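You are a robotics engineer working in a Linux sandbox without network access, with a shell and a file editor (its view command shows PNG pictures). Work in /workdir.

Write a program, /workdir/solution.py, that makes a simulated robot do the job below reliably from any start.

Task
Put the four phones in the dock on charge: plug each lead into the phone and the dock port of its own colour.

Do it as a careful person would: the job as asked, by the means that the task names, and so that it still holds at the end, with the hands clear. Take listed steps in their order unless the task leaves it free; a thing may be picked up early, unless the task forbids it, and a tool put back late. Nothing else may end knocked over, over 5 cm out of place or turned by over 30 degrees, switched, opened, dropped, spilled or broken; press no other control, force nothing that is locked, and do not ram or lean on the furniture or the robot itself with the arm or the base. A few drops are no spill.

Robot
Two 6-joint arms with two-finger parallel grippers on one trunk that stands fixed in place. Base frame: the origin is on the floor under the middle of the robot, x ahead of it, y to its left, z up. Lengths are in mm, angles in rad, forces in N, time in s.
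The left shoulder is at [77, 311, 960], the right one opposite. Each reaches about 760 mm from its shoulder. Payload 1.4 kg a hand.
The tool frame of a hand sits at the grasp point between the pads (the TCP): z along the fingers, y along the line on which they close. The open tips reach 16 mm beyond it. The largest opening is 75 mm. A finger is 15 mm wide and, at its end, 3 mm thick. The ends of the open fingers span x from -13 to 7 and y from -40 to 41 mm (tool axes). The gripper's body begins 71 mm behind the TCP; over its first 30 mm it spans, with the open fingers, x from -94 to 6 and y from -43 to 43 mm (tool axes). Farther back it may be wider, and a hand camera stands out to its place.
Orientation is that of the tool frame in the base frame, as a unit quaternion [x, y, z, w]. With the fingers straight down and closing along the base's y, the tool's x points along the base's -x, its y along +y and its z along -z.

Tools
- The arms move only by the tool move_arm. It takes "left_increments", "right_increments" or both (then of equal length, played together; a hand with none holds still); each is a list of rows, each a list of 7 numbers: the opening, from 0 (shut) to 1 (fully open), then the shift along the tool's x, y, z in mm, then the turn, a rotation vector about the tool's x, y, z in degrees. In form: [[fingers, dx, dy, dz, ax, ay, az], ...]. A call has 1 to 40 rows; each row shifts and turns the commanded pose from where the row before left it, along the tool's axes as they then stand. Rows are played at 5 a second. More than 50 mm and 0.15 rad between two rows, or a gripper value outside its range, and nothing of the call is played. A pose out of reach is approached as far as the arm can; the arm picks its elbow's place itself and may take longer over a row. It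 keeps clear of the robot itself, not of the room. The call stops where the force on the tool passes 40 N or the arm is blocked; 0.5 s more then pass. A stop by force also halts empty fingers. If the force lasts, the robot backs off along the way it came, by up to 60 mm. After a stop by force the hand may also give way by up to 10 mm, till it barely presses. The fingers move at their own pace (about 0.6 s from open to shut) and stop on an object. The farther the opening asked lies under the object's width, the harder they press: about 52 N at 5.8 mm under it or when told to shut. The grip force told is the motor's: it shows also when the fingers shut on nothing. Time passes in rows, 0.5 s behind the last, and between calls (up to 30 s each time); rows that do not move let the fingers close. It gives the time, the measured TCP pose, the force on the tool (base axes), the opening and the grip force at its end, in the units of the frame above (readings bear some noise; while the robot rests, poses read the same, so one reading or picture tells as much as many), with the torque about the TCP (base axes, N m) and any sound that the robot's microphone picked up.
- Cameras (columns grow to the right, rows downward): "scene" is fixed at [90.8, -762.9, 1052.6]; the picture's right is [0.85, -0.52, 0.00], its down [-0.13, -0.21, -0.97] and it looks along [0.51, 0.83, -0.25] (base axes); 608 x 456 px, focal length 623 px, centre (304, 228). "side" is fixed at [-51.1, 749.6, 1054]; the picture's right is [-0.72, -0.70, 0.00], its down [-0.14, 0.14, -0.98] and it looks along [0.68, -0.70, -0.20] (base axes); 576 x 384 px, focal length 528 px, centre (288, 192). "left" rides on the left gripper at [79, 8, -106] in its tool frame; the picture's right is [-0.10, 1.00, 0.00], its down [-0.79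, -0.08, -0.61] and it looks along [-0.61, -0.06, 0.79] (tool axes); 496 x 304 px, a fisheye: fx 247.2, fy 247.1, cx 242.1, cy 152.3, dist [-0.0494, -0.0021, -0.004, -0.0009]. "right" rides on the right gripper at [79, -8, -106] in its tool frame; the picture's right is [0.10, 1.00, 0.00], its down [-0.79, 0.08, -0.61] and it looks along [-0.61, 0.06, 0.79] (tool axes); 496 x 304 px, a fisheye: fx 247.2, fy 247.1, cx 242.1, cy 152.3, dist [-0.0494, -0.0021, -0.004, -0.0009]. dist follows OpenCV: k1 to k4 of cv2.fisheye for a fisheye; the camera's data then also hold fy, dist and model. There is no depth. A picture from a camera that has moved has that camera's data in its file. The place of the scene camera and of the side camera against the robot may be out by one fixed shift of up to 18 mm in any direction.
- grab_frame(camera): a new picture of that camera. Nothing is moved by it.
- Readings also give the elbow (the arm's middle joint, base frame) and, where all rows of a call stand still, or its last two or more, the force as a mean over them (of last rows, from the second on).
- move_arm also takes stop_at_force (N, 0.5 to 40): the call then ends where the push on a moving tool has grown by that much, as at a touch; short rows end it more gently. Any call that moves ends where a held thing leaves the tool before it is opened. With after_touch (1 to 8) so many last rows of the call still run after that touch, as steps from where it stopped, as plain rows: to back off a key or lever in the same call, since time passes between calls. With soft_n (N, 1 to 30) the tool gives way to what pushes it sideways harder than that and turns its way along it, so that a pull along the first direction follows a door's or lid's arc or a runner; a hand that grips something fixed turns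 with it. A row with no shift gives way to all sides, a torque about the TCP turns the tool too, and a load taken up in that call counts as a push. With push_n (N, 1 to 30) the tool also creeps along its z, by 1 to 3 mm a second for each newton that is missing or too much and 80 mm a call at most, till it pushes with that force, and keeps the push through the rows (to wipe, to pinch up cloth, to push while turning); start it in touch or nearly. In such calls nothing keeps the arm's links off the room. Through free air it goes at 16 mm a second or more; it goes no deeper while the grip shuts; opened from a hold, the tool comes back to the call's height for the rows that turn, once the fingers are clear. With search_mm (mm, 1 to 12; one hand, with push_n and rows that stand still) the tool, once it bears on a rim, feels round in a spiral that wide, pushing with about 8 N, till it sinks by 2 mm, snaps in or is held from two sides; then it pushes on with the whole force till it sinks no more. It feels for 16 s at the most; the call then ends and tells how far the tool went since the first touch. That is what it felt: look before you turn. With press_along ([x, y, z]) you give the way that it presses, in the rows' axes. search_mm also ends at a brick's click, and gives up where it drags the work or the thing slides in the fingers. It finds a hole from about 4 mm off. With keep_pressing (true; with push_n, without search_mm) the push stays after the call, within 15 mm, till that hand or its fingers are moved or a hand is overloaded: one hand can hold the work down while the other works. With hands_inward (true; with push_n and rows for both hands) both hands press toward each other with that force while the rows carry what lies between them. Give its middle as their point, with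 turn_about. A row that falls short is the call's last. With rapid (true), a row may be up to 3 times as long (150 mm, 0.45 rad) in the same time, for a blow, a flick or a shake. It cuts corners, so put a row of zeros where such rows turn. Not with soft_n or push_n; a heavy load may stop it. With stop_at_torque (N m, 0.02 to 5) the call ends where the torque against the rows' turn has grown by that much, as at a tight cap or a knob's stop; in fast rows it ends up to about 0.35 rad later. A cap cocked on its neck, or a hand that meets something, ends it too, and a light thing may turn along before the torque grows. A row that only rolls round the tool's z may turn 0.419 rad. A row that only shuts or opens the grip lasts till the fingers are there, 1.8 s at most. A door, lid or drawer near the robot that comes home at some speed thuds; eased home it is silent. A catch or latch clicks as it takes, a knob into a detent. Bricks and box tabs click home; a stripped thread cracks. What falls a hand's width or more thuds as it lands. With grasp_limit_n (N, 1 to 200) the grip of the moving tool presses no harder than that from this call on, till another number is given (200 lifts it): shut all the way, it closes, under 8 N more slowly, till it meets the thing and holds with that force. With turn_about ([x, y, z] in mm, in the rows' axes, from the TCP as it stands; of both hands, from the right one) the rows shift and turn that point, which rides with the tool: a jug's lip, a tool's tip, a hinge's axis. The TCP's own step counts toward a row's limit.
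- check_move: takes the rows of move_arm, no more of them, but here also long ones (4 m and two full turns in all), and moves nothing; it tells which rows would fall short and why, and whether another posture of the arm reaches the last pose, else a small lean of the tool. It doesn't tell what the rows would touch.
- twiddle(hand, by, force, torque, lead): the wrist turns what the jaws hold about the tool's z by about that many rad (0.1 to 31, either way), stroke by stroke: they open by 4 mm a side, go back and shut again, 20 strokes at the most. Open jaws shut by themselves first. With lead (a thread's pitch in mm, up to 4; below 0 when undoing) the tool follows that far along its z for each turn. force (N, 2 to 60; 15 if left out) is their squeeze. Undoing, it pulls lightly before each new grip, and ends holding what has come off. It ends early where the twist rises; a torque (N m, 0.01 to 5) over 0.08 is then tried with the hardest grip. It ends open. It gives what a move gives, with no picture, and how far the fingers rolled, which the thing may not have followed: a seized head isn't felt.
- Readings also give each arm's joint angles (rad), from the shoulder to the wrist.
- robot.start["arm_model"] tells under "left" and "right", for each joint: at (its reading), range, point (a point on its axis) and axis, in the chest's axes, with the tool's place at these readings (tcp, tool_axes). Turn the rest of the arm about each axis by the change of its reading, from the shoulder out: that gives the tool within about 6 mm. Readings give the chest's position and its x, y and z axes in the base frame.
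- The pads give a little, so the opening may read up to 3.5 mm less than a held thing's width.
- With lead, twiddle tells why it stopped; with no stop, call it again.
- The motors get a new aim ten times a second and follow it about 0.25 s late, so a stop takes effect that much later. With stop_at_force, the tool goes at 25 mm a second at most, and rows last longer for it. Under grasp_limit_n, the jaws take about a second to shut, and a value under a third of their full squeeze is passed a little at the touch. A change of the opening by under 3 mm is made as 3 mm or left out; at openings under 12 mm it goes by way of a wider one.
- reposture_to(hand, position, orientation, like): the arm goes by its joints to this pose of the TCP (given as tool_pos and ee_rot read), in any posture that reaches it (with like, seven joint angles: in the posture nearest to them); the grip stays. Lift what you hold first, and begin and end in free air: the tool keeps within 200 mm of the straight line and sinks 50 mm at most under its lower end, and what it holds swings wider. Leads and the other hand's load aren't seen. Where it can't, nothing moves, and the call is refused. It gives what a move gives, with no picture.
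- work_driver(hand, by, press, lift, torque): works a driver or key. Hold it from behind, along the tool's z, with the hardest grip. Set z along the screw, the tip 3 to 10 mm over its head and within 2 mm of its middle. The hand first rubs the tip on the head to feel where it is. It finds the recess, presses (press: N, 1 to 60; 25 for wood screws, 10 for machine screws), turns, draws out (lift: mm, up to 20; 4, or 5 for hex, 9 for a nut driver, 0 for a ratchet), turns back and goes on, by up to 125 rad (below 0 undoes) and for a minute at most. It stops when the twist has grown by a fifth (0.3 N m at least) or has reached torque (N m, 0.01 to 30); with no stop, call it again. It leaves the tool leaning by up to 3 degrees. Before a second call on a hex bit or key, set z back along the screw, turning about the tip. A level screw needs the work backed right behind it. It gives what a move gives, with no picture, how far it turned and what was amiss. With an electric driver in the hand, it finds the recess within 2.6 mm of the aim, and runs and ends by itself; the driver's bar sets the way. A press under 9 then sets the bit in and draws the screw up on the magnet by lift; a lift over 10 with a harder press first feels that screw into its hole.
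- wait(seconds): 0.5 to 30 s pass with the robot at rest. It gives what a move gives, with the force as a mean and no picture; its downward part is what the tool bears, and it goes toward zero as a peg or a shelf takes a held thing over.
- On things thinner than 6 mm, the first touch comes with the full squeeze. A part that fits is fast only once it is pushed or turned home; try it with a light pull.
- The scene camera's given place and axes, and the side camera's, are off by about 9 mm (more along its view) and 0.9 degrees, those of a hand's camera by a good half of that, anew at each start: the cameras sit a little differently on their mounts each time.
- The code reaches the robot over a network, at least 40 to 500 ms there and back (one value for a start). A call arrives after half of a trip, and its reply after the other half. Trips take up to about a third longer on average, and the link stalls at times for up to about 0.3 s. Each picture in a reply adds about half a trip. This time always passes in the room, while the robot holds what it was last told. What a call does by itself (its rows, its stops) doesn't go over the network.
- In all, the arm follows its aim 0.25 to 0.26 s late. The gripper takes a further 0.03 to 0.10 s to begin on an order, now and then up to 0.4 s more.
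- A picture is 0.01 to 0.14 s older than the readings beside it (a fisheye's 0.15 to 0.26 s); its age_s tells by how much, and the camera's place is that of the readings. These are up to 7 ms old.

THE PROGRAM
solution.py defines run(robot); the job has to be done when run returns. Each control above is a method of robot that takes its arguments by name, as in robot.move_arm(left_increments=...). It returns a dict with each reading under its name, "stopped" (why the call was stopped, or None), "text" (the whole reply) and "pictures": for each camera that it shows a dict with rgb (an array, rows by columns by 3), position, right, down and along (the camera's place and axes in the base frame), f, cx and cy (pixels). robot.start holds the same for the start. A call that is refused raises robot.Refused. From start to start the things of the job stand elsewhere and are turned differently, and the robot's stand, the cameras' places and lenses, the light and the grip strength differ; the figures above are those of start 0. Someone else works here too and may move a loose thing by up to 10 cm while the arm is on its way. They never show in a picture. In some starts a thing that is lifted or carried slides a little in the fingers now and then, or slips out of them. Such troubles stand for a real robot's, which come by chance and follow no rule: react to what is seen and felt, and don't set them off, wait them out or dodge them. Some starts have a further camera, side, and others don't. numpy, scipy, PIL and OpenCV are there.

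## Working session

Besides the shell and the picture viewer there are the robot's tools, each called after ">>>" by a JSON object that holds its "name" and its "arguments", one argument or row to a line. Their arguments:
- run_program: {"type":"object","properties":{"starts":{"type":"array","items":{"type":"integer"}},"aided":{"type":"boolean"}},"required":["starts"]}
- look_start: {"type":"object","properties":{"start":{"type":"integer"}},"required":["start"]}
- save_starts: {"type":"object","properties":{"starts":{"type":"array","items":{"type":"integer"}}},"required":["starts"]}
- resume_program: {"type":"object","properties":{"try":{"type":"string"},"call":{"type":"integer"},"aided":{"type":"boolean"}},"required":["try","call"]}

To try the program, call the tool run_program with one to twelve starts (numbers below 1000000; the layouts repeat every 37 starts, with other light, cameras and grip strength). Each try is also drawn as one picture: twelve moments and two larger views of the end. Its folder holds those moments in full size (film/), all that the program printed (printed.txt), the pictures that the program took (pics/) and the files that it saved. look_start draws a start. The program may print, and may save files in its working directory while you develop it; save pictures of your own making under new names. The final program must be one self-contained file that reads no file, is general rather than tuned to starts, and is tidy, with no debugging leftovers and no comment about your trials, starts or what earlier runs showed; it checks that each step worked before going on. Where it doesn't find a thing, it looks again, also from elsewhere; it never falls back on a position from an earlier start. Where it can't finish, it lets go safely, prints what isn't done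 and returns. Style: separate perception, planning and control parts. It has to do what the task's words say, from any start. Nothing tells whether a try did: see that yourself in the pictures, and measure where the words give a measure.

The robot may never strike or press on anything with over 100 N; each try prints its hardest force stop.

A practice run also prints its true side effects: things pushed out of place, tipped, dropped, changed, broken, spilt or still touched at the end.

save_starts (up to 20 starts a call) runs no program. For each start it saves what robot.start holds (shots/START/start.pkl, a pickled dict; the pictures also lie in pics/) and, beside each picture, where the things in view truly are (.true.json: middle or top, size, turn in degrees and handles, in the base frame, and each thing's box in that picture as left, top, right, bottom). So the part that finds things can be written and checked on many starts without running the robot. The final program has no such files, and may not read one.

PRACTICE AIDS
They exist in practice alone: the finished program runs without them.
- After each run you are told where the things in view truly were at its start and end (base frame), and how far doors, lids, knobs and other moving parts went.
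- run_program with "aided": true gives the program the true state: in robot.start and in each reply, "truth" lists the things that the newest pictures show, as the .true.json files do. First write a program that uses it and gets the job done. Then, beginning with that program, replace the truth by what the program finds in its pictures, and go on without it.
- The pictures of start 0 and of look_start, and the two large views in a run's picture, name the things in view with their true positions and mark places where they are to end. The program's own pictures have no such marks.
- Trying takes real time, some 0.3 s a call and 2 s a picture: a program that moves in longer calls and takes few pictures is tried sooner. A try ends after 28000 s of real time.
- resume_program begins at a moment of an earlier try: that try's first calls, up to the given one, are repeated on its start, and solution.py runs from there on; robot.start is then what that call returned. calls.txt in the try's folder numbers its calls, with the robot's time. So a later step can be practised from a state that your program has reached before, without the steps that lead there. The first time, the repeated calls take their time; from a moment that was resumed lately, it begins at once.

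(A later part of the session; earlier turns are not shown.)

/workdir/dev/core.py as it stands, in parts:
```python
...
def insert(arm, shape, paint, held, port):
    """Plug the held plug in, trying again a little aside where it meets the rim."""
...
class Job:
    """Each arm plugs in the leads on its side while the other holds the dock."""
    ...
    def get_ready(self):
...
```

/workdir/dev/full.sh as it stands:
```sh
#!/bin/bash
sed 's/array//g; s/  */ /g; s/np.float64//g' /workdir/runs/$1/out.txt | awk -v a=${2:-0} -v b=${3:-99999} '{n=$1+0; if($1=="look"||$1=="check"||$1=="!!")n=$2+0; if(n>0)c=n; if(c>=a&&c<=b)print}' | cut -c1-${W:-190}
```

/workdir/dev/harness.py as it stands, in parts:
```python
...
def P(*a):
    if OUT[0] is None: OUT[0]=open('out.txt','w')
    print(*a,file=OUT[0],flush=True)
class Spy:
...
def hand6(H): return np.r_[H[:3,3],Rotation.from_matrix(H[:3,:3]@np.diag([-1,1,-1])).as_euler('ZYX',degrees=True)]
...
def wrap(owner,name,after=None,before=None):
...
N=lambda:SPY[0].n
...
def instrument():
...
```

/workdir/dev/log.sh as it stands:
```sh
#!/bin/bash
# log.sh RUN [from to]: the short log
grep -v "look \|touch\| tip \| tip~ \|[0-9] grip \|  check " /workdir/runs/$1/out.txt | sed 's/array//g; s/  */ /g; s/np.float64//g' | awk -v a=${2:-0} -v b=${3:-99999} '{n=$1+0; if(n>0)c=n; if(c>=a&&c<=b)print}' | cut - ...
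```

```bash
cd /workdir/dev; for s in 29 15 14; do echo "## $s"; W=230 ./full.sh 027_start$s 40 150 | grep -v "check\|look\|frozen" | head -9; grep -h "!!" ../runs/027_start$s/out.txt | cut -c1-150; done
```

```text
## 29
40 located right [341.3 53.4 720.2 -3.5 -0.1 0.3 0.1 1.4 0.2 -1.9] [-4.4 -3.5 4.9]
74 room 30
 !! 85 stopped in row 3 (left hand): the force on the tool passed its limit at 40 N (the readings are from after the stop); the commanded pose is now the measured one []
85 TROUBLE in push_dock_back the left arm was held up
-- recover
== connect 1 t 50
 98 plugs purple [('wide', ([167., 265., 4., 4.]), 0.86), ('slim', ([172., 223., 4., 2.]), 0.63)]
 99 grip [153. 222. 0. 2. -12. -0.] 22.0
 101 plugs purple [('wide', ([173., 266., 5., 8.]), 0.76), ('slim', ([174., 222., 3., 5.]), 0.71)]
   !! 85 stopped in row 3 (left hand): the force on the tool passed its limit at 40 N (the readings are from after the stop); the commanded pose is no
   !! 343 None ["left hand out of reach, approached as far as the arm can: row 5 (row 5: the arm would meet the robot's body; short by 7.0 mm and 0.0 
   !! 395 None ["left hand out of reach, approached as far as the arm can: row 4 (row 4: the arm would meet the robot's body; short by 4.0 mm and 0.0 
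   !! 475 None ["left hand out of reach, approached as far as the arm can: row 11 (row 11: the arm would meet the robot's body; short by 2.0 mm and 0.
## 15
40 located right [337.1 48. 718.7 -0.3 -0.2 0.7 0.2 1.5 -0.6 -1.8] [-3.4 -0.9 2.3]
74 room 30
91 pushed dock [453.0, 49.0, 749.0]
109 located left [371.9 53.7 717.1 0.9 -0. 0.4 0.4 1.7 0.8 -0.7] [ 3.8 -1.2 0.9]
129 located right [374. 49. 717.3 -0.3 -0.3 0.8 0.4 1.5 -0.5 -1.5] [-3.3 -1. 2.4]
== connect 1 t 74
 134 plugs purple [('wide', ([ 55., 289., 4., 9.]), 0.98), ('slim', ([ 62., 247., 3., 7.]), 0.88)]
 135 grip [ 43. 245. 0. 7. -30. 0.] 27.0
 137 plugs purple [('wide', ([ 58., 290., 4., 10.]), 0.57), ('slim', ([ 62., 247., 3., 8.]), 0.74)]
   !! 590 stopped in row 7 (right hand): the force on the tool passed its limit at 42 N (the readings are from after the stop); the commanded pose is 
   !! 812 None ["right hand out of reach, approached as far as the arm can: row 4 (row 4: the arm would meet the robot's body; short by 6.0 mm and 0.0
## 14
40 located right [349.3 144. 718.9 -1.4 -0.6 0.4 0.1 1.1 -0.7 -3.7] [ 2.5 -5. 0.6]
66 room 20
 !! 77 stopped in row 5 (left hand): the force on the tool passed its limit at 40 N (the readings are from after the stop); the commanded pose is now the measured one []
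77 TROUBLE in push_dock_back the left arm was held up
-- recover
== connect 1 t 51
 90 plugs purple [('wide', ([145., 327., 3., 6.]), 0.92), ('slim', ([148., 285., 3., 2.]), 0.94)]
 91 grip [129. 284. 0. 2. -30. -0.] 27.0
 93 plugs purple [('wide', ([149., 328., 4., 6.]), 0.59), ('slim', ([153., 285., 1., 2.]), 0.65)]
   !! 77 stopped in row 5 (left hand): the force on the tool passed its limit at 40 N (the readings are from after the stop); the commanded pose is no
   !! 242 None ["left hand out of reach, approached as far as the arm can: row 4 (row 4: the arm would meet the robot's body; short by 3.0 mm and 0.0 
   !! 380 None ["left hand out of reach, approached as far as the arm can: row 3 (row 3: the arm would meet the robot's body; short by 6.0 mm and 0.0 
   !! 522 stopped in row 5 (left hand): the arm was blocked; the commanded pose is now the measured one []
```

```bash
cd /workdir/dev; cat > stub_ready.py <<'EOF'
import sys; sys.path.insert(0,'/workdir/dev')
from harness import *
def run(robot):
    robot=Spy(robot); instrument()
    wrap(Arm,'press',lambda r,a,h,f,*x:P('   press',N(),np.array(f),'->',hand6(a.hand),a.force))
    job=Job(robot)
    job.find_dock0=job.find_dock
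    n=[0]
    def fd():
        n[0]+=1
        if n[0]==1: job.find_dock0()
        else: robot.grab_frame(camera='scene'); P(robot.T.get('charging dock'))
    job.find_dock=fd
    try: job.get_ready()
    except Exception: P(traceback.format_exc())
EOF
cp stub_ready.py ../solution.py; W=200 ./log.sh 027_start15 440 830 | grep -v "seated\|in hand\|frozen\|heard"
```

```text
440 put down [ 198. -247.2 0. -25. -18. 0. ]
 445 plugs green [('wide', ([ 202., -251., 4., -43.]), 0.91), ('slim', ([ 199., -274., 4., -20.]), 0.87)]
 445 plan grip wide None
 448 plan shift wide [ 186. -236. 0. -43. -18. 0.] 25.0 [ 182. -252. 0. -25. -18. -0.]
 450 plugs green [('wide', ([ 203., -253., 3., -45.]), 0.82), ('slim', ([ 197., -277., 5., -34.]), 0.55)]
 450 plan grip wide None
 453 plan shift wide [ 187. -238. 0. -45. -18. 0.] 25.0 [ 183. -254. 0. -25. -18. 0.]
461 picked wide w 14.9 [ 1.5 -1.1 0.2] (0.89, 0.89)
474 put down [ 182.7 -254.2 0. -25. -18. 0. ]
 479 plugs green [('wide', ([ 191., -261., 4., -46.]), 0.94), ('slim', ([ 188., -295., 4., -37.]), 0.87)]
 479 plan grip wide None
 482 plan shift wide [ 176. -245. 0. -46. -18. 0.] 25.0 [ 171. -262. 0. -25. -18. 0.]
 484 plugs green [('wide', ([ 189., -263., 3., -47.]), 0.89), ('slim', ([ 184., -298., 4., -44.]), 0.76)]
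 484 plan grip wide None
 487 plan shift wide [ 174. -247. 0. -47. -18. 0.] 25.0 [ 169. -264. 0. -25. -18. 0.]
495 picked wide w 14.9 [ 1.9 -0.9 -0.2] (0.94, 0.94)
508 put down [ 169.2 -263.8 0. -25. -18. 0. ]
 513 plugs green [('slim', ([ 177., -310., 4., -51.]), 0.93)]
 516 plugs green [('slim', ([ 175., -310., 4., -53.]), 0.99)]
 519 plugs green [('wide', ([ 182., -270., 5., -73.]), 0.78), ('slim', ([ 175., -310., 4., -52.]), 0.94)]
 519 plan grip wide None
 522 plan shift wide [ 176. -249. 0. -73. -18. 0.] 25.0 [ 162. -271. 0. -25. -18. 0.]
 524 plugs green [('slim', ([ 177., -283., 3., -75.]), 0.49)]
 529 plugs green []
 532 plugs green [('slim', ([ 170., -309., 4., -51.]), 0.92)]
 535 plugs green []
 538 plugs green []
 541 plugs green []
 544 plugs green [('slim', ([ 174., -310., 3., -56.]), 0.84)]
 547 plugs green [('slim', ([ 170., -312., 4., -56.]), 0.94)]
570 picked slim w 11.8 [-0.5 -1. -0.1] (0.88, 0.94)
 572 carry [([ 167., -317., 22.]), ([ 167., -317., 22.]), ([ -36., -250., 22.]), ([-36., -41., 22.]), ([-21., -41., 22.]), ([-21., -41., 33.])]
581 hold [ 66.7 165.4 53.5 -0.1 -9.5 0.3] [-0.4 -0.2 28. ]
586 TROUBLE in sight_dock the dock is not where it was
 !! 590 stopped in row 7 (right hand): the force on the tool passed its limit at 42 N (the readings are from after the stop); the commanded pose is now the measured one []
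-- recover
624 located left [353.5 89.9 716.6 -10.7 0.1 0.8 -0. 2. 1.2 -0.5] [ 3.8 -1.1 0.2]
644 located right [358. 88.3 721.8 -11.7 -0.3 0.6 -0.3 1.8 -0.7 -1.6] [-3.4 -1. 2.4]
 649 plugs green [('wide', ([ 191., -207., 4., -51.]), 0.93), ('slim', ([ -24., -122., 4., 3.]), 0.78)]
 655 plan grip slim None
 731 plan shift slim [ -43. -123. 4. 9. -17. -18.] 22.0 [-43. -33. 4. 9. -17. -18.]
 733 plugs green [('slim', ([ -20., -124., 3., 7.]), 0.48)]
 737 plan grip slim None
 811 plan shift slim [ -38. -127. 4. 12. -17. -18.] 22.0 [-38. -37. 4. 12. -17. -18.]
 !! 812 None ["right hand out of reach, approached as far as the arm can: row 4 (row 4: the arm would meet the robot's body; short by 6.0 mm and 0.017 rad)"]
-- recover
 825 plugs green [('slim', ([ -23., -123., 4., 3.]), 0.81)]
 828 plugs green [('wide', ([ 195., -207., 4., -50.]), 0.93)]
```

>>> {"name": "run_program", "arguments": {
  "starts": [29,15],
  "aided": true
}}

```text
start 29: the program ran to its end; ended at 92 s after 95 calls; force stops 1, the hardest at 40 N; side effects: none; picture: runs/028_start29/film.png
truly, at the start (base frame, mm): yellow lead middle [379.0, 390.0, 722.0]; wide yellow plug middle [466.0, 406.0, 724.0], turned -94.0 degrees; slim yellow plug middle [463.0, 364.0, 724.0], turned -94.0 degrees; purple lead middle [432.0, 286.0, 722.0]; wide purple plug middle [516.0, 313.0, 724.0], turned -86.0 degrees; slim purple plug middle [519.0, 271.0, 724.0], turned -86.0 degrees; green lead middle [351.0, -195.0, 722.0]; wide green plug middle [436.0, -171.0, 724.0], turned -88.0 degrees; slim green plug middle [438.0, -213.0, 724.0], turned -88.0 degrees; orange lead middle [309.0, -321.0, 722.0]; wide orange plug middle [389.0, -286.0, 724.0], turned -80.0 degrees; slim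 orange plug middle [397.0, -327.0, 724.0], turned -80.0 degrees; orange phone middle [410.0, -70.0, 771.0], turned -93.0 degrees; green phone middle [414.0, 11.0, 771.0], turned -93.0 degrees; purple phone middle [418.0, 93.0, 771.0], turned -93.0 degrees; charging dock middle [419.0, 52.0, 748.0], turned -93.0 degrees
truly, at the end (base frame, mm): yellow lead middle [379.0, 390.0, 722.0]; wide yellow plug middle [466.0, 406.0, 724.0], turned -94.0 degrees; slim yellow plug middle [463.0, 364.0, 724.0], turned -94.0 degrees; purple lead middle [432.0, 286.0, 722.0]; wide purple plug middle [516.0, 313.0, 724.0], turned -86.0 degrees; slim purple plug middle [519.0, 271.0, 724.0], turned -86.0 degrees; green lead middle [351.0, -195.0, 722.0]; wide green plug middle [436.0, -171.0, 724.0], turned -88.0 degrees; slim green plug middle [438.0, -213.0, 724.0], turned -88.0 degrees; orange lead middle [309.0, -321.0, 722.0]; wide orange plug middle [389.0, -286.0, 724.0], turned -80.0 degrees; slim orange plug middle [397.0, -327.0, 724.0], turned -80.0 degrees; orange phone middle [410.0, -70.0, 771.0], turned -93.0 degrees; yellow phone middle [423.0, 175.0, 771.0], turned -93.0 degrees; curing lamp key middle [595.0, 340.0, 784.0], slid to -0.0 (shut 0.0, open 2.0); ultraviolet curing lamp middle [595.0, 380.0, 752.0], turned -90.0 degrees
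truly, parts that move: curing lamp key slides from 0 (shut) to 2 (open) mm: -0 at the start, -0 to -0 on the way, -0 at the end
Setback: the left arm was held up.

start 15: the program ran to its end; ended at 87 s after 92 calls; force stops 0; side effects: none; picture: runs/028_start15/film.png
truly, at the start (base frame, mm): yellow lead middle [374.0, 391.0, 722.0]; wide yellow plug middle [443.0, 445.0, 724.0], turned -66.0 degrees; slim yellow plug middle [461.0, 407.0, 724.0], turned -66.0 degrees; purple lead middle [339.0, 300.0, 722.0]; wide purple plug middle [419.0, 336.0, 724.0], turned -80.0 degrees; slim purple plug middle [427.0, 295.0, 724.0], turned -80.0 degrees; green lead middle [479.0, -146.0, 722.0]; wide green plug middle [567.0, -138.0, 724.0], turned -99.0 degrees; slim green plug middle [561.0, -180.0, 724.0], turned -99.0 degrees; orange lead middle [358.0, -246.0, 722.0]; wide orange plug middle [443.0, -269.0, 724.0], turned -119.0 degrees; slim orange plug middle [422.0, -306.0, 724.0], turned -119.0 degrees; yellow phone middle [414.0, 170.0, 771.0], turned -90.0 degrees; purple phone middle [414.0, 88.0, 771.0], turned -90.0 degrees; orange phone middle [414.0, -75.0, 772.0], turned -90.0 degrees; green phone middle [414.0, 6.0, 772.0], turned -90.0 degrees
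truly, at the end (base frame, mm): yellow lead middle [374.0, 391.0, 722.0]; wide yellow plug middle [443.0, 445.0, 724.0], turned -66.0 degrees; slim yellow plug middle [461.0, 407.0, 724.0], turned -66.0 degrees; purple lead middle [339.0, 300.0, 722.0]; wide purple plug middle [419.0, 336.0, 724.0], turned -80.0 degrees; slim purple plug middle [427.0, 295.0, 724.0], turned -80.0 degrees; green lead middle [511.0, -149.0, 722.0]; wide green plug middle [604.0, -147.0, 724.0], turned -106.0 degrees; slim green plug middle [584.0, -187.0, 724.0], turned -94.0 degrees; orange lead middle [358.0, -246.0, 722.0]; wide orange plug middle [443.0, -269.0, 724.0], turned -119.0 degrees; slim orange plug middle [422.0, -306.0, 724.0], turned -119.0 degrees; yellow phone middle [461.0, 173.0, 771.0], turned -91.0 degrees; orange phone middle [455.0, -73.0, 772.0], turned -91.0 degrees; curing lamp key middle [595.0, 340.0, 784.0], slid to -0.0 (shut 0.0, open 2.0); ultraviolet curing lamp middle [595.0, 380.0, 752.0], turned -90.0 degrees
truly, parts that move: curing lamp key slides from 0 (shut) to 2 (open) mm: -0 at the start, -0 to -0 on the way, -0 at the end
```

```bash
cd /workdir; ls runs | tail -8; grep press runs/028_start*/out.txt | cut -c1-260
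```

```text
027_start0
027_start14
027_start15
027_start17
027_start29
027_start3
028_start15
028_start29
runs/028_start15/out.txt:   press 79 [4. 0. 0.] -> [-11.6   0.6  26.4  -0.4 -29.2   0.4] [-13.1   2.3  11. ]
runs/028_start15/out.txt:   press 80 [7. 0. 0.] -> [-10.6   0.9  26.9  -0.2 -29.4   0.3] [-14.5   2.4  11.1]
runs/028_start15/out.txt:   press 81 [10.  0.  0.] -> [ -9.7   1.4  27.3  -0.1 -29.4   0.6] [-15.3  -2.1   9.4]
runs/028_start15/out.txt:   press 82 [13.  0.  0.] -> [ -8.4   1.7  27.4  -0.1 -29.5   0.7] [-19.4  -2.9  12.1]
runs/028_start15/out.txt:   press 83 [16.  0.  0.] -> [ -7.5   1.9  28.    0.1 -29.4   0.8] [-21.   -2.2  10.6]
runs/028_start15/out.txt:   press 84 [19.  0.  0.] -> [ -5.8   2.4  28.4   0.3 -29.5   0.8] [-25.6  -4.7  10.3]
runs/028_start15/out.txt:   press 85 [22.  0.  0.] -> [ 19.2   6.8  33.1   1.6 -35.    2. ] [-18.7   3.    0.5]
runs/028_start15/out.txt:   press 86 [22.  0.  0.] -> [ 38.9   7.   31.9   1.5 -33.8   1.9] [-20.3   1.5   1.1]
runs/028_start29/out.txt:   press 79 [4. 0. 0.] -> [-10.3   0.1  27.1  -0.  -30.2   0.3] [-11.4   2.2  11. ]
runs/028_start29/out.txt:   press 80 [7. 0. 0.] -> [ -9.5   0.5  27.5  -0.1 -29.8   0.6] [-16.2   1.7  13.6]
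runs/028_start29/out.txt:   press 81 [10.  0.  0.] -> [ -9.    0.7  27.8  -0.  -29.6   0.6] [-18.8   1.3  15.7]
runs/028_start29/out.txt:   press 82 [13.  0.  0.] -> [ -7.8   1.   28.3  -0.2 -29.9   0.8] [-18.9  -1.5  12.8]
runs/028_start29/out.txt:   press 83 [16.  0.  0.] -> [ -7.    1.4  28.6  -0.2 -29.7   0.8] [-25.7   2.8  13.8]
runs/028_start29/out.txt:   press 84 [19.  0.  0.] -> [ -5.8   2.   28.8  -0.  -29.8   0.7] [-27.3  -2.7  16.2]
runs/028_start29/out.txt:85 TROUBLE in press the left arm was held up
```

```bash
cd /workdir; cat src/a_head.py src/c_model.py
```

```text
"""Put the four phones in the dock on charge.

Each lead goes with its wide plug into the dock port of its colour and with its slim plug
into the phone of its colour. All fine work is guided by the hand cameras.

Lengths are in mm, forces in N and turns in degrees (joint angles in rad). Unless said
otherwise, poses are in the dock frame: its origin lies on the bench under the middle of the
dock's front, x points into the dock, y to the left and z up.
"""
import contextlib
import copy
import functools
import itertools
import re
from collections import namedtuple

import cv2
import numpy as np
from scipy.ndimage import gaussian_filter1d, maximum_filter
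from scipy.optimize import least_squares
from scipy.spatial.transform import Rotation

# ======================================================================================
# Shapes of the things and of the hand
# ======================================================================================

# The body of a plug and the length of its metal tip.
PlugShape = namedtuple("PlugShape", "name length width height tip")
WIDE = PlugShape("wide", 26.0, 16.0, 9.0, 9.0)
SLIM = PlugShape("slim", 23.0, 13.0, 8.0, 7.0)
PLUG_ROUNDING = 1.0

COLOURS = ("yellow", "purple", "green", "orange")
BENCH_HEIGHT = 720.0
DOCK_DEPTH, DOCK_HALF_WIDTH, DOCK_TOP = 144.0, 185.0, 58.0
# Lowest and highest corners of the dock's body and of the phones on it.
DOCK_BOXES = [((0, -DOCK_HALF_WIDTH, 0), (DOCK_DEPTH, DOCK_HALF_WIDTH, 44)), ((0, -170, 0), (DOCK_DEPTH, 170, DOCK_TOP))]
RAILS_Y, RAIL_TOP = (164.0, 82.0, 0.0, -82.0, -164.0), 54.0
DOCK_PORTS_Y, DOCK_PORT_Z = (164.0, 82.0, -82.0, -164.0), 22.0
PHONE_PORTS_Y, PHONE_PORT_Z = (123.0, 41.0, -41.0, -123.0), 51.0

FULL_OPENING = 75.0
# The corner of the fingertips on the camera's side, in the tool frame. A "hand pose" has its
# origin there and the tool's axes.
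TIP_CORNER = np.array([7.0, 0.0, 16.0])
# Sections of a finger in the hand frame: z, x of its far edge, thickness.
FINGER_SECTIONS = np.array([[0, -11, 3], [-16, -23, 6], [-36, -42, 17], [-56, -67, 29], [-74, -101, 38]], float)

X_AXIS, Y_AXIS, Z_AXIS = np.eye(3)


class Trouble(Exception):
    """A step did not work out."""


# ======================================================================================
# Geometry
# ======================================================================================

def frame(rotation=None, origin=(0.0, 0.0, 0.0)):
    pose = np.eye(4)
    if rotation is not None:
        pose[:3, :3] = rotation
    pose[:3, 3] = origin
    return pose


def invert(pose):
    return frame(pose[:3, :3].T, -pose[:3, :3].T @ pose[:3, 3])


def carry(pose, points):
    return np.asarray(points, float) @ pose[:3, :3].T + pose[:3, 3]


def twist(vector):
    """The pose of a shift and a rotation vector."""
    return frame(cv2.Rodrigues(np.radians(np.asarray(vector[3:], float)))[0], vector[:3])


def untwist(pose):
    return np.r_[pose[:3, 3], Rotation.from_matrix(pose[:3, :3]).as_rotvec(degrees=True)]


def level(x, y, z, yaw=0.0):
    return twist([x, y, z, 0, 0, yaw])


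def shifted(pose, by):
    return frame(pose[:3, :3], pose[:3, 3] + by)


def apart(pose, other):
    return float(np.linalg.norm(pose[:3, 3] - other[:3, 3]))


def heading(pose):
    """The yaw of a plug or of a hand, read from its y axis."""
    return float(np.degrees(np.arctan2(-pose[0, 1], pose[1, 1])))


def at_height(pose, height):
    return shifted(pose, (0, 0, height - pose[2, 3]))


def flat(pose, height=0.0):
    """A level pose with the place and the heading of this one."""
    return level(*pose[:2, 3], height, heading(pose))


def hand_at(site, tilt, roll=0.0):
    """Fingers down at a level site, leaning back by tilt so that the camera looks along its x."""
    return site @ twist([0, 0, 0, roll, 0, 0]) @ twist([0, 0, 0, 0, 180 - tilt, 0])


def hand_pose(point, yaw, tilt):
    return hand_at(level(*point, yaw), tilt)


def unit(vectors):
    return vectors / (np.linalg.norm(vectors, axis=-1, keepdims=True) + 1e-9)


def rotation_of(columns):
    u, _, vt = np.linalg.svd(np.array(columns, float).T)
    return u @ vt


def in_sight(points, eye, boxes):
    """Which points can be seen from eye past the boxes."""
    seen = np.ones(points.shape[:-1], bool)
    for low, high in boxes:
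        near, far = ((np.asarray(corner) + margin - eye) / (points - eye + 1e-9) for corner, margin in ((low, -2), (high, 2)))
        seen &= np.minimum(near, far).max(axis=-1) > np.minimum(1, np.maximum(near, far).min(axis=-1))
    return seen


def port_pose(slot, shape):
    """The pose of a plug that is home in its port."""
    if shape is WIDE:
        return level(0, DOCK_PORTS_Y[slot], DOCK_PORT_Z)
    return level(0, PHONE_PORTS_Y[slot], PHONE_PORT_Z)


# ======================================================================================
# Models of an arm and of the dock
# ======================================================================================

class Chain:
    """An arm's kinematics as its motors read them: joint angles to hand pose in the base frame."""

    JOINTS = [0, 1, 3, 4, 5, 6]
    STIFFNESS = np.array([280.0, 300.0, 300.0, 15.0, 11.0, 10.0]) * 1000  # N mm / rad

    def __init__(self, start, side):
        model = start["arm_model"][side]
        chest = np.array(start["chest position"])
        self.rest = np.array(model["at"])[self.JOINTS]
        self.limits = np.array(model["range"])[self.JOINTS]
        self.points = np.array(model["point"])[self.JOINTS] + chest
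        self.axes = unit(np.array(model["axis"])[self.JOINTS])
        self.hand = frame(rotation_of(model["tool_axes"]), model["tcp"] + chest) @ frame(origin=TIP_CORNER)

    def forward(self, angles):
        """The hand pose and its Jacobian."""
        pose, points, axes = np.eye(4), [], []
        for point, axis, angle in zip(self.points, self.axes, angles - self.rest):
            points.append(carry(pose, point))
            axes.append(pose[:3, :3] @ axis)
            turn = cv2.Rodrigues(axis * angle)[0]
            pose = pose @ frame(turn, point - turn @ point)
        pose = pose @ self.hand
        return pose, np.c_[np.cross(axes, pose[:3, 3] - points), axes].T

    def inverse(self, target, angles, offsets=0.0):
        """The joint angles for a hand pose, found from angles near them, and by how much they miss it."""
        lever = np.repeat([1.0, 200.0], 3)
        for _ in range(30):
            pose, jacobian = self.forward(angles + offsets)
            turn = cv2.Rodrigues(target[:3, :3] @ pose[:3, :3].T)[0].ravel()
            miss = np.r_[target[:3, 3] - pose[:3, 3], turn] * lever
            if np.linalg.norm(miss) < 0.003:
                break
            jacobian *= lever[:, None]
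            step = np.linalg.solve(jacobian.T @ jacobian + 4 * np.eye(6), jacobian.T @ miss)
            angles = np.clip(angles + step * min(1.0, 0.4 / np.abs(step).max()), *self.limits.T)
        return angles, np.linalg.norm(miss)


class Calibration:
    """Where the hand truly is against the dock, given the joint readings: a Kalman filter.

    Its state is the dock's place and yaw in the base frame, the offsets of the joints, the
    offset of the hand, and a passing offset of the hand that fades as the arm moves on.
    """

    DOCK, JOINTS, HAND, PASSING = slice(0, 4), slice(4, 10), slice(10, 16), slice(16, 22)
    PASSING_SPREAD = np.repeat([1.5, 0.6], 3)

    def __init__(self, chain, dock):
        self.chain = chain
        self.state = np.r_[dock[:3, 3], heading(dock), np.zeros(18)]
        spread = np.r_[30, 30, 10, 8, 1.5, 1.5, 1.5, 4, 4, 4, 3, 3, 3, 1, 1, 1, self.PASSING_SPREAD]
        self.covariance = np.diag(spread ** 2.0)

    @property
    def dock(self):
        return level(*self.state[self.DOCK])

    def hand(self, angles, state=None):
        state = self.state if state is None else state
        arm = self.chain.forward(angles + np.radians(state[self.JOINTS]))[0]
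        return invert(level(*state[self.DOCK])) @ arm @ twist(state[self.HAND] + state[self.PASSING])

    def angles(self, hand, near):
        """The readings at which the hand has this pose, and by how much they miss it."""
        target = self.dock @ hand @ invert(twist(self.state[self.HAND] + self.state[self.PASSING]))
        return self.chain.inverse(target, near, np.radians(self.state[self.JOINTS]))

    def slopes(self, angles):
        back = invert(self.hand(angles))
        return np.stack([untwist(back @ self.hand(angles, self.state + 0.01 * step)) / 0.01
                         for step in np.eye(len(self.state))], axis=1)

    def doubt(self, angles):
        """The covariance of the hand's pose, in its own axes."""
        slopes = self.slopes(angles)
        return slopes @ self.covariance @ slopes.T

    def travel(self, distance):
        fading = np.ones(len(self.state))
        fading[self.PASSING] = np.exp(-distance / 200)
        self.state *= fading
        self.covariance *= np.outer(fading, fading)
        self.covariance[self.PASSING, self.PASSING] += np.diag((1 - fading[self.PASSING] ** 2) * self.PASSING_SPREAD ** 2)

    def loosen(self, play):
        """Allow for the hand to have given way by about this much, unseen by the motors."""
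        self.covariance[self.PASSING, self.PASSING] += np.diag(np.repeat([play, play / 3], 3) ** 2)

    def loosen_dock(self, play):
        """Allow for the dock to have slid by about this much."""
        self.covariance[self.DOCK, self.DOCK] += np.diag([play, play, 0, play / 3]) ** 2

    def absorb(self, angles, hand, information):
        """Take in a measured pose of the hand, with the information in it (in the hand's axes)."""
        before = self.state.copy()
        for _ in range(2):
            slopes = self.slopes(angles)
            surprise = untwist(invert(self.hand(angles)) @ hand) + slopes @ (self.state - before)
            shared = self.covariance @ slopes.T
            gain = shared @ np.linalg.solve(np.eye(6) + information @ slopes @ shared, information)
            self.state = before + gain @ surprise
        self.covariance -= gain @ shared.T
        self.covariance = (self.covariance + self.covariance.T) / 2


class Dock:
    """What both arms know of the dock: its slots' colours, the ports that may hold a plug, and
    those whose plug has been pressed home."""

    def __init__(self):
        self.paints = None
        self.occupied, self.latched = set(), set()
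        self.snaps = 0

    def hear(self, reply):
        """A plug snaps when it goes home and pops when it is pulled out."""
        words = re.findall("[a-z]+", reply["text"])
        self.snaps += "snap" in words
        if "pop" in words:
            self.latched.clear()

    def plug_boxes(self, cord=10):
        """The room that the plugged plugs take, with so much of their cords."""
        boxes = []
        for slot, shape in self.occupied:
            port, half = port_pose(slot, shape)[:3, 3], np.array([0, shape.width, shape.height]) / 2
            boxes.append((port - half - (shape.length + cord) * X_AXIS, port + half))
        return boxes

    def boxes(self):
        return DOCK_BOXES + self.plug_boxes()
```

```bash
cd /workdir; cat src/d_planning.py
```

```text
# ======================================================================================
# Planning
# ======================================================================================

TRAVEL_HEIGHT = 105.0
HOVER_HEIGHT = 28.0
SHOVE_HEIGHT, SLIDE_HEIGHT = 3.0, 12.0
DRAG_HEIGHTS = (22.0, 42.0, 72.0)
CORD_WIDTH, CORD_OPENING = 4.0, 16.0
# The fingers must lean back far enough to clear the dock's front when the plug is home.
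GRIP_TILTS = {WIDE: (30, 26, 23), SLIM: (30, 24, 18, 12)}
# Other leans fit into tighter places, but serve only to shift the plug.
SHIFT_TILTS, SHIFT_ROLLS = (18, 30, 6, -8), (0, 9, -9, 17, -17)
# Plugs are not laid farther out than this, to keep them from the bench's edge.
FRONT_LIMIT = -58.0

# A way to take hold of a lying plug, or of its cord: the hand's pose on the bench and its opening.
# Where the plug is only to be shifted, way holds the hand poses that do it.
Grip = namedtuple("Grip", "plug hand opening way on_cord", defaults=(None, False))


def route(start, end):
    """Hand poses that lead up, across and down from one pose to another."""
    if np.linalg.norm(start[:2, 3] - end[:2, 3]) < 30:
        return [end]
    return [at_height(pose, TRAVEL_HEIGHT) for pose in (start, end) if pose[2, 3] < TRAVEL_HEIGHT - 5] + [end]


@functools.lru_cache(maxsize=None)
def hand_hull(opening):
    """Points on the outside of the fingers and of the camera, in the hand frame."""
    points = [(72, 0, -122) + 26 * unit(np.array(way, float)) for way in itertools.product((-1, 0, 1), repeat=3)]
    for depth in np.arange(0, 75, 3.0):
        far, thick = (np.interp(depth, -FINGER_SECTIONS[:, 0], FINGER_SECTIONS[:, k]) for k in (1, 2))
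        points += [(share * far, side * (opening / 2 + out * thick), -depth) for side in (1, -1)
                   for share, out in ((0, 0), (0, 0.5), (0, 1), (0.25, 1), (0.5, 1), (0.75, 0.5), (1, 0), (0.5, 0))]
    return np.array(points)


def plug_hull(shape, pose):
    """Points on the outside of a plug."""
    body = itertools.product((-shape.length, 0), (shape.width / 2, -shape.width / 2), (shape.height / 2, -shape.height / 2))
    tip = itertools.product((shape.tip,), (shape.width / 3, -shape.width / 3), (2, -2))
    return carry(pose, [*body, *tip])


def loaded_hull(shape, held, opening):
    """Points on the outside of the hand and of the plug in it."""
    return np.vstack([hand_hull(opening), plug_hull(shape, held)])


def sweep(hands, points):
    """Where points of the hand get to on a way through these poses."""
    moves = [(start, untwist(invert(start) @ end)) for start, end in zip(hands, hands[1:])]
    return np.vstack([carry(start @ twist(share * move), points) for start, move in moves for share in np.linspace(0, 1, 20)])


def clearance(points, boxes):
    """The least distance of points from boxes and from the room under them."""
    gaps = [np.maximum(0, np.maximum(np.r_[low[:2], -np.inf] - points, points - high)) for low, high in boxes]
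    return min((np.linalg.norm(gap, axis=-1).min() for gap in gaps), default=np.inf)


def is_crowded(bench, paint, site, width, opening):
    """Whether other cord lies where the fingers come down and close on a thing of this width."""
    zone = np.array([[x, side * y, 0] for x in range(-3, 13, 2) for y in np.arange(width / 2, opening / 2 + 4) for side in (1, -1)])
    shown = bench.at(carry(site, zone))
    shown[np.abs(zone[:, 1]) < width / 2 + 5, paint] = 0
    return (shown * (shown > 0.2)).sum(axis=1).mean() > 0.03


def grip_site(pose, shape):
    """Where the fingertips' corner takes a plug: low, just ahead of its rear."""
    return flat(pose @ level(4 - shape.length, 0, 0), pose[2, 3] - shape.height / 2)


def holding(shape, tilt):
    """The pose of a plug in a hand that took it as planned."""
    return invert(hand_at(grip_site(np.eye(4), shape), tilt))


def before_port(port, shape, gap):
    """The pose of a plug whose tip is this far from its port."""
    return shifted(port, (-shape.tip - gap, 0, 0))


def port_approach(shape, port, tilt, gap):
    """The pose of a hand that holds a plug as planned, this far before its port."""
    return before_port(port, shape, gap) @ invert(holding(shape, tilt))


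def plan_room(arms):
    """How far the dock has to go back for the hands to fit between it and the robot; arms are given by slot."""
    fitting = {}
    for distance in (0, 10, 20, 30):
        hands = [(arm, port_approach(WIDE, port_pose(slot, WIDE), GRIP_TILTS[WIDE][0], gap - distance))
                 for slot, arm in enumerate(arms) for gap in (5, 16)]
        fitting[distance] = sum(arm.can_reach(*route(arm.hand, hand)) for arm, hand in hands)
        if fitting[distance] == len(hands):
            break
    return max(fitting, key=fitting.get)


def plan_grip(arm, plug, port, fussy):
    """A grip on a lying plug that serves to plug it into its port, or None."""
    site = flat(grip_site(plug.pose, plug.shape))
    openings = [opening for opening in (plug.shape.width + 14, plug.shape.width + 9)
                if not (fussy and is_crowded(plug.bench, plug.paint, site, plug.shape.width, opening))]
    for gap, tilt in itertools.product((10, 4), GRIP_TILTS[plug.shape]):
        hand = hand_at(site, tilt)
        fitting = [opening for opening in openings if clearance(carry(hand, hand_hull(opening)), arm.dock.boxes()) > 2.5]
        if fitting and arm.can_reach(*route(arm.hand, hand), *route(hand, port_approach(plug.shape, port, tilt, gap))):
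            return Grip(plug, hand, fitting[0])
    return None


def tight_hands(arm, plug, sites, width, opening, fussy):
    """A few hand poses on the bench, at these sites, that keep clear of the dock; the roomy and plain ones first."""
    hull, options = hand_hull(opening), []
    for index, site in enumerate(sites):
        if fussy and is_crowded(plug.bench, plug.paint, site, width, opening):
            continue
        for tilt, roll in itertools.product(SHIFT_TILTS, SHIFT_ROLLS):
            hand = hand_at(site, tilt, roll)
            hand = shifted(hand, -carry(hand, hull)[:, 2].min() * Z_AXIS)
            room = clearance(carry(hand, hull), arm.dock.boxes())
            if room > 2.5:
                options.append((index / len(sites) + abs(roll) / 9 - min(room, 6.5) / 2, hand))
    hands = (hand for _, hand in sorted(options, key=lambda option: option[0]) if arm.spans(shifted(hand, 10 * X_AXIS)))
    return itertools.islice((hand for hand in itertools.islice(hands, 25) if arm.can_reach(*route(arm.hand, hand))), 3)


def retaking(shape, spot):
    return spot @ invert(holding(shape, GRIP_TILTS[shape][1]))


def is_easy(arm, shape, spot):
    """Whether a plug that lies here can be taken for plugging in with room and reach to spare."""
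    hand = retaking(shape, spot)
    return spot[0, 3] > FRONT_LIMIT and clearance(carry(hand, hand_hull(shape.width + 9)), arm.dock.boxes()) > 8 \
        and arm.spans(shifted(hand, 25 * X_AXIS))


def way_to_spot(arm, shape, hand, end, spot, hull, heights):
    """Hand poses that lead low to an end pose; None unless the plug is then easy to take again at its spot."""
    if not is_easy(arm, shape, spot):
        return None
    boxes = arm.dock.boxes()
    margin = min(2, clearance(carry(hand, hull), boxes) - 0.5)
    for height, turns in itertools.product(heights, ([], [shifted(hand, min(0, end[0, 3] - hand[0, 3]) * X_AXIS)])):
        way = [at_height(pose, end[2, 3] + height) for pose in (hand, *turns, end)] + [end]
        if clearance(sweep([hand] + way, hull), boxes) > margin:
            return way if arm.can_reach(*way, shifted(retaking(shape, spot), -8 * X_AXIS)) else None
    return None


def free_steps(plug, others, fussy):
    """Shifts along the bench, the shortest first, that keep a plug off its lead's other end and, if fussy, off other leads."""
    zone = carry(plug.pose, [[x, y, 0] for x in range(-30, 10, 3) for y in range(-18, 19, 3)])
    strands = np.array([carry(other.pose, -x * X_AXIS) for other in others for x in range(-10, 130, 5)]).reshape(-1, 1, 3)
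    steps = [np.array([x, y, 0.0]) for x in range(-195, 31, 15) for y in range(-90, 91, 15) if np.hypot(x, y) > 20]
    for step in sorted(steps, key=np.linalg.norm):
        if np.all(np.linalg.norm(strands - zone - step, axis=-1) > 4) \
                and not (fussy and np.delete(plug.bench.at(zone + step), plug.paint, axis=1).sum(axis=1).mean() > 0.02):
            yield step


def plan_shift(arm, plug, others, fussy):
    """A grip on a plug's body, from either end, and a way to a spot where it is easier to take; or None.

    A plug that lies too near the dock is shoved away from it so low that the fingers push its neighbours aside.
    """
    shape, opening = plug.shape, plug.shape.width + 9
    lying = flat(plug.pose, shape.height / 2)
    sites = [flat(lying @ level(x, 0, 0, turn)) for x, turn in ((4 - shape.length, 0), (-12, 0), (-4, 180), (12 - shape.length, 180))]
    shoves = [] if is_easy(arm, shape, lying) else np.outer(np.arange(10, 36, 5), np.sign(lying[1, 3]) * Y_AXIS)
    steps = [(step, SHOVE_HEIGHT) for step in shoves] + [(step, SLIDE_HEIGHT) for step in free_steps(plug, others, fussy)]
    for hand in tight_hands(arm, plug, sites, shape.width, opening, fussy):
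        held = invert(hand) @ lying
        for (step, height), limit in itertools.product(steps, (55, 25)):
            spot = level(*lying[:3, 3] + step, np.clip(heading(lying), -limit, limit))
            way = way_to_spot(arm, shape, hand, spot @ invert(held), spot, loaded_hull(shape, held, opening), [height])
            if way:
                return Grip(plug, hand, opening, way)
    return None


def plan_pull(arm, plug, others, fussy):
    """A pinch on a plug's cord and a way that draws the plug to where it is easier to take; or None."""
    lying = flat(plug.pose, plug.shape.height / 2)
    sites = plug.bench.follow_cord(plug.paint, plug.pose, plug.shape)[2::2]
    steps = [step for step in free_steps(plug, others, fussy) if unit(step) @ lying[:3, 0] < -0.65]
    for hand in tight_hands(arm, plug, sites, CORD_WIDTH, CORD_OPENING, fussy):
        for step in (step for step in steps if unit(step) @ flat(hand)[:3, 0] < -0.65):
            end = shifted(hand, step + 20 * unit(step))
            way = way_to_spot(arm, plug.shape, hand, end, shifted(lying, step), hand_hull(CORD_OPENING), [SLIDE_HEIGHT])
            if way:
                return Grip(plug, hand, CORD_OPENING, way, on_cord=True)
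    return None


def plan_rest(arm, shape, held, port):
    """Hand poses that lay the held plug down where it is easy to take again: aside of its port, so that
    its cord lies slack, or else close by."""
    hand, hull = arm.hand, loaded_hull(shape, held, shape.width + 10)
    steps = sorted(itertools.product((0, -15, -30), arm.sign * np.arange(-45, 241, 15)), key=np.linalg.norm)
    spots = [shifted(at_height(hand @ held, shape.height / 2), (x, y, 0)) for x, y in steps]
    if hand[0, 3] < 20 and abs(hand[1, 3]) < DOCK_HALF_WIDTH + 60:
        spots[:0] = [level(x, port[1, 3] + arm.sign * y, shape.height / 2, arm.sign * np.sign(y) * yaw)
                     for y in (90, 120, 150, -90) for x in (-50, -38) for yaw in (55, 70)]
    ways = (way_to_spot(arm, shape, hand, at_height(spot @ invert(held), 0), spot, hull,
                        (max(hand[2, 3], SLIDE_HEIGHT), DRAG_HEIGHTS[-1])) for spot in spots)
    return next(filter(None, ways), [at_height(hand, SLIDE_HEIGHT), at_height(hand, 0)])


def port_views(sign, port_y):
    """Hand poses from which the camera looks steeply down on a plugged plug."""
    return [hand_pose((x, port_y + sign * y, z), 0, tilt) for x, y, z, tilt in ((-10, 0, 115, -15), (-10, 30, 115, -5), (-20, -20, 130, -15))]


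def survey_poses(sign, port_y, tethered):
    """Hand poses from which to look for a lead, the likeliest first."""
    front = [(-20, port_y + sign * 30, 140, -15), (-20, sign * 240, 140, -15), (-70, port_y - sign * 40, 170, -15)]
    side = [(35, sign * 280, 150, 0), (110, sign * 235, 150, 10), (110, sign * 340, 150, 10), (0, sign * 400, 170, -10),
            (190, sign * 190, 150, 20), (190, sign * 300, 170, 20), (110, sign * 440, 170, 10)]
    return [hand_pose((x, y, z), 0, tilt) for x, y, z, tilt in (front + side if tethered else side[:3] + front[:2] + side[3:])]


def drag_way(pose, goal, sign, height, yaw, swing):
    """Poses of a plug, low over the bench, from where it lay around the dock's corner to a goal.

    Swinging wide of the corner keeps the lead's other plug clear of it.
    """
    way = [at_height(pose, height)]
    lane = sign * (DOCK_HALF_WIDTH + 65)
    x, y = pose[:2, 3]
    if x > -5:
        way += [level(min(x, max(x - 30, DOCK_DEPTH + 40)), sign * max(sign * y, sign * lane), height, yaw),
                level(goal[0, 3] - swing, lane, height, yaw / 2), level(goal[0, 3] - swing, goal[1, 3], height)]
    return way + [at_height(goal, height), goal]


def plan_carry(arm, shape, held, port):
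    """Hand poses that bring the held plug near its port, to where the plain front of the dock is
    behind it as the camera sees it."""
    hull, plug = loaded_hull(shape, held, shape.width), arm.hand @ held
    asides = [(0, side * 41, 0) for side in (arm.sign, -arm.sign)] if shape is WIDE else [(0, 0, -18)]
    yaws, swings = (np.clip(heading(plug), -30, 30), 0), (30, 15, 0) if plug[0, 3] > -5 else (0,)
    for aside, height, gap, yaw, swing in itertools.product(asides + [(0, 0, 55)], DRAG_HEIGHTS, (14, 9, 5), yaws, swings):
        stop = shifted(before_port(port, shape, gap), aside)
        way = [pose @ invert(held) for pose in drag_way(plug, stop, arm.sign, height, yaw, swing)]
        onward = way + [before_port(port, shape, 5) @ invert(held)]
        if clearance(sweep(onward, hull), arm.dock.boxes()) > 2 and clearance(sweep(way, hull), arm.dock.plug_boxes(cord=45)) > 7 \
                and arm.can_reach(*onward):
            return way
    raise Trouble("there is no way to the port")


def can_plug_in(arm, shape, held, port):
    """Whether the hand can bring a plug home as it holds it."""
    way = [before_port(port, shape, 5) @ invert(held), port @ invert(held)]
    return clearance(carry(way[1], hand_hull(shape.width)), DOCK_BOXES) > 0 and arm.can_reach(*way)


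def hold_poses(arm, port_y):
    """Hand poses that press a rail of the dock down without being in the other hand's way."""
    poses = []
    for y in sorted((y for y in RAILS_Y if arm.sign * (y - port_y) > 120), key=lambda y: abs(abs(y - port_y) - 170)):
        towards = np.array([70, y]) - arm.shoulder[:2]
        yaw = np.degrees(np.arctan2(towards[1], towards[0]))
        poses += [hand_pose((x, y, RAIL_TOP), turn, tilt) for x, turn, tilt in ((70, 0, 10), (70, yaw, 22), (50, yaw, 35))]
    return poses
```

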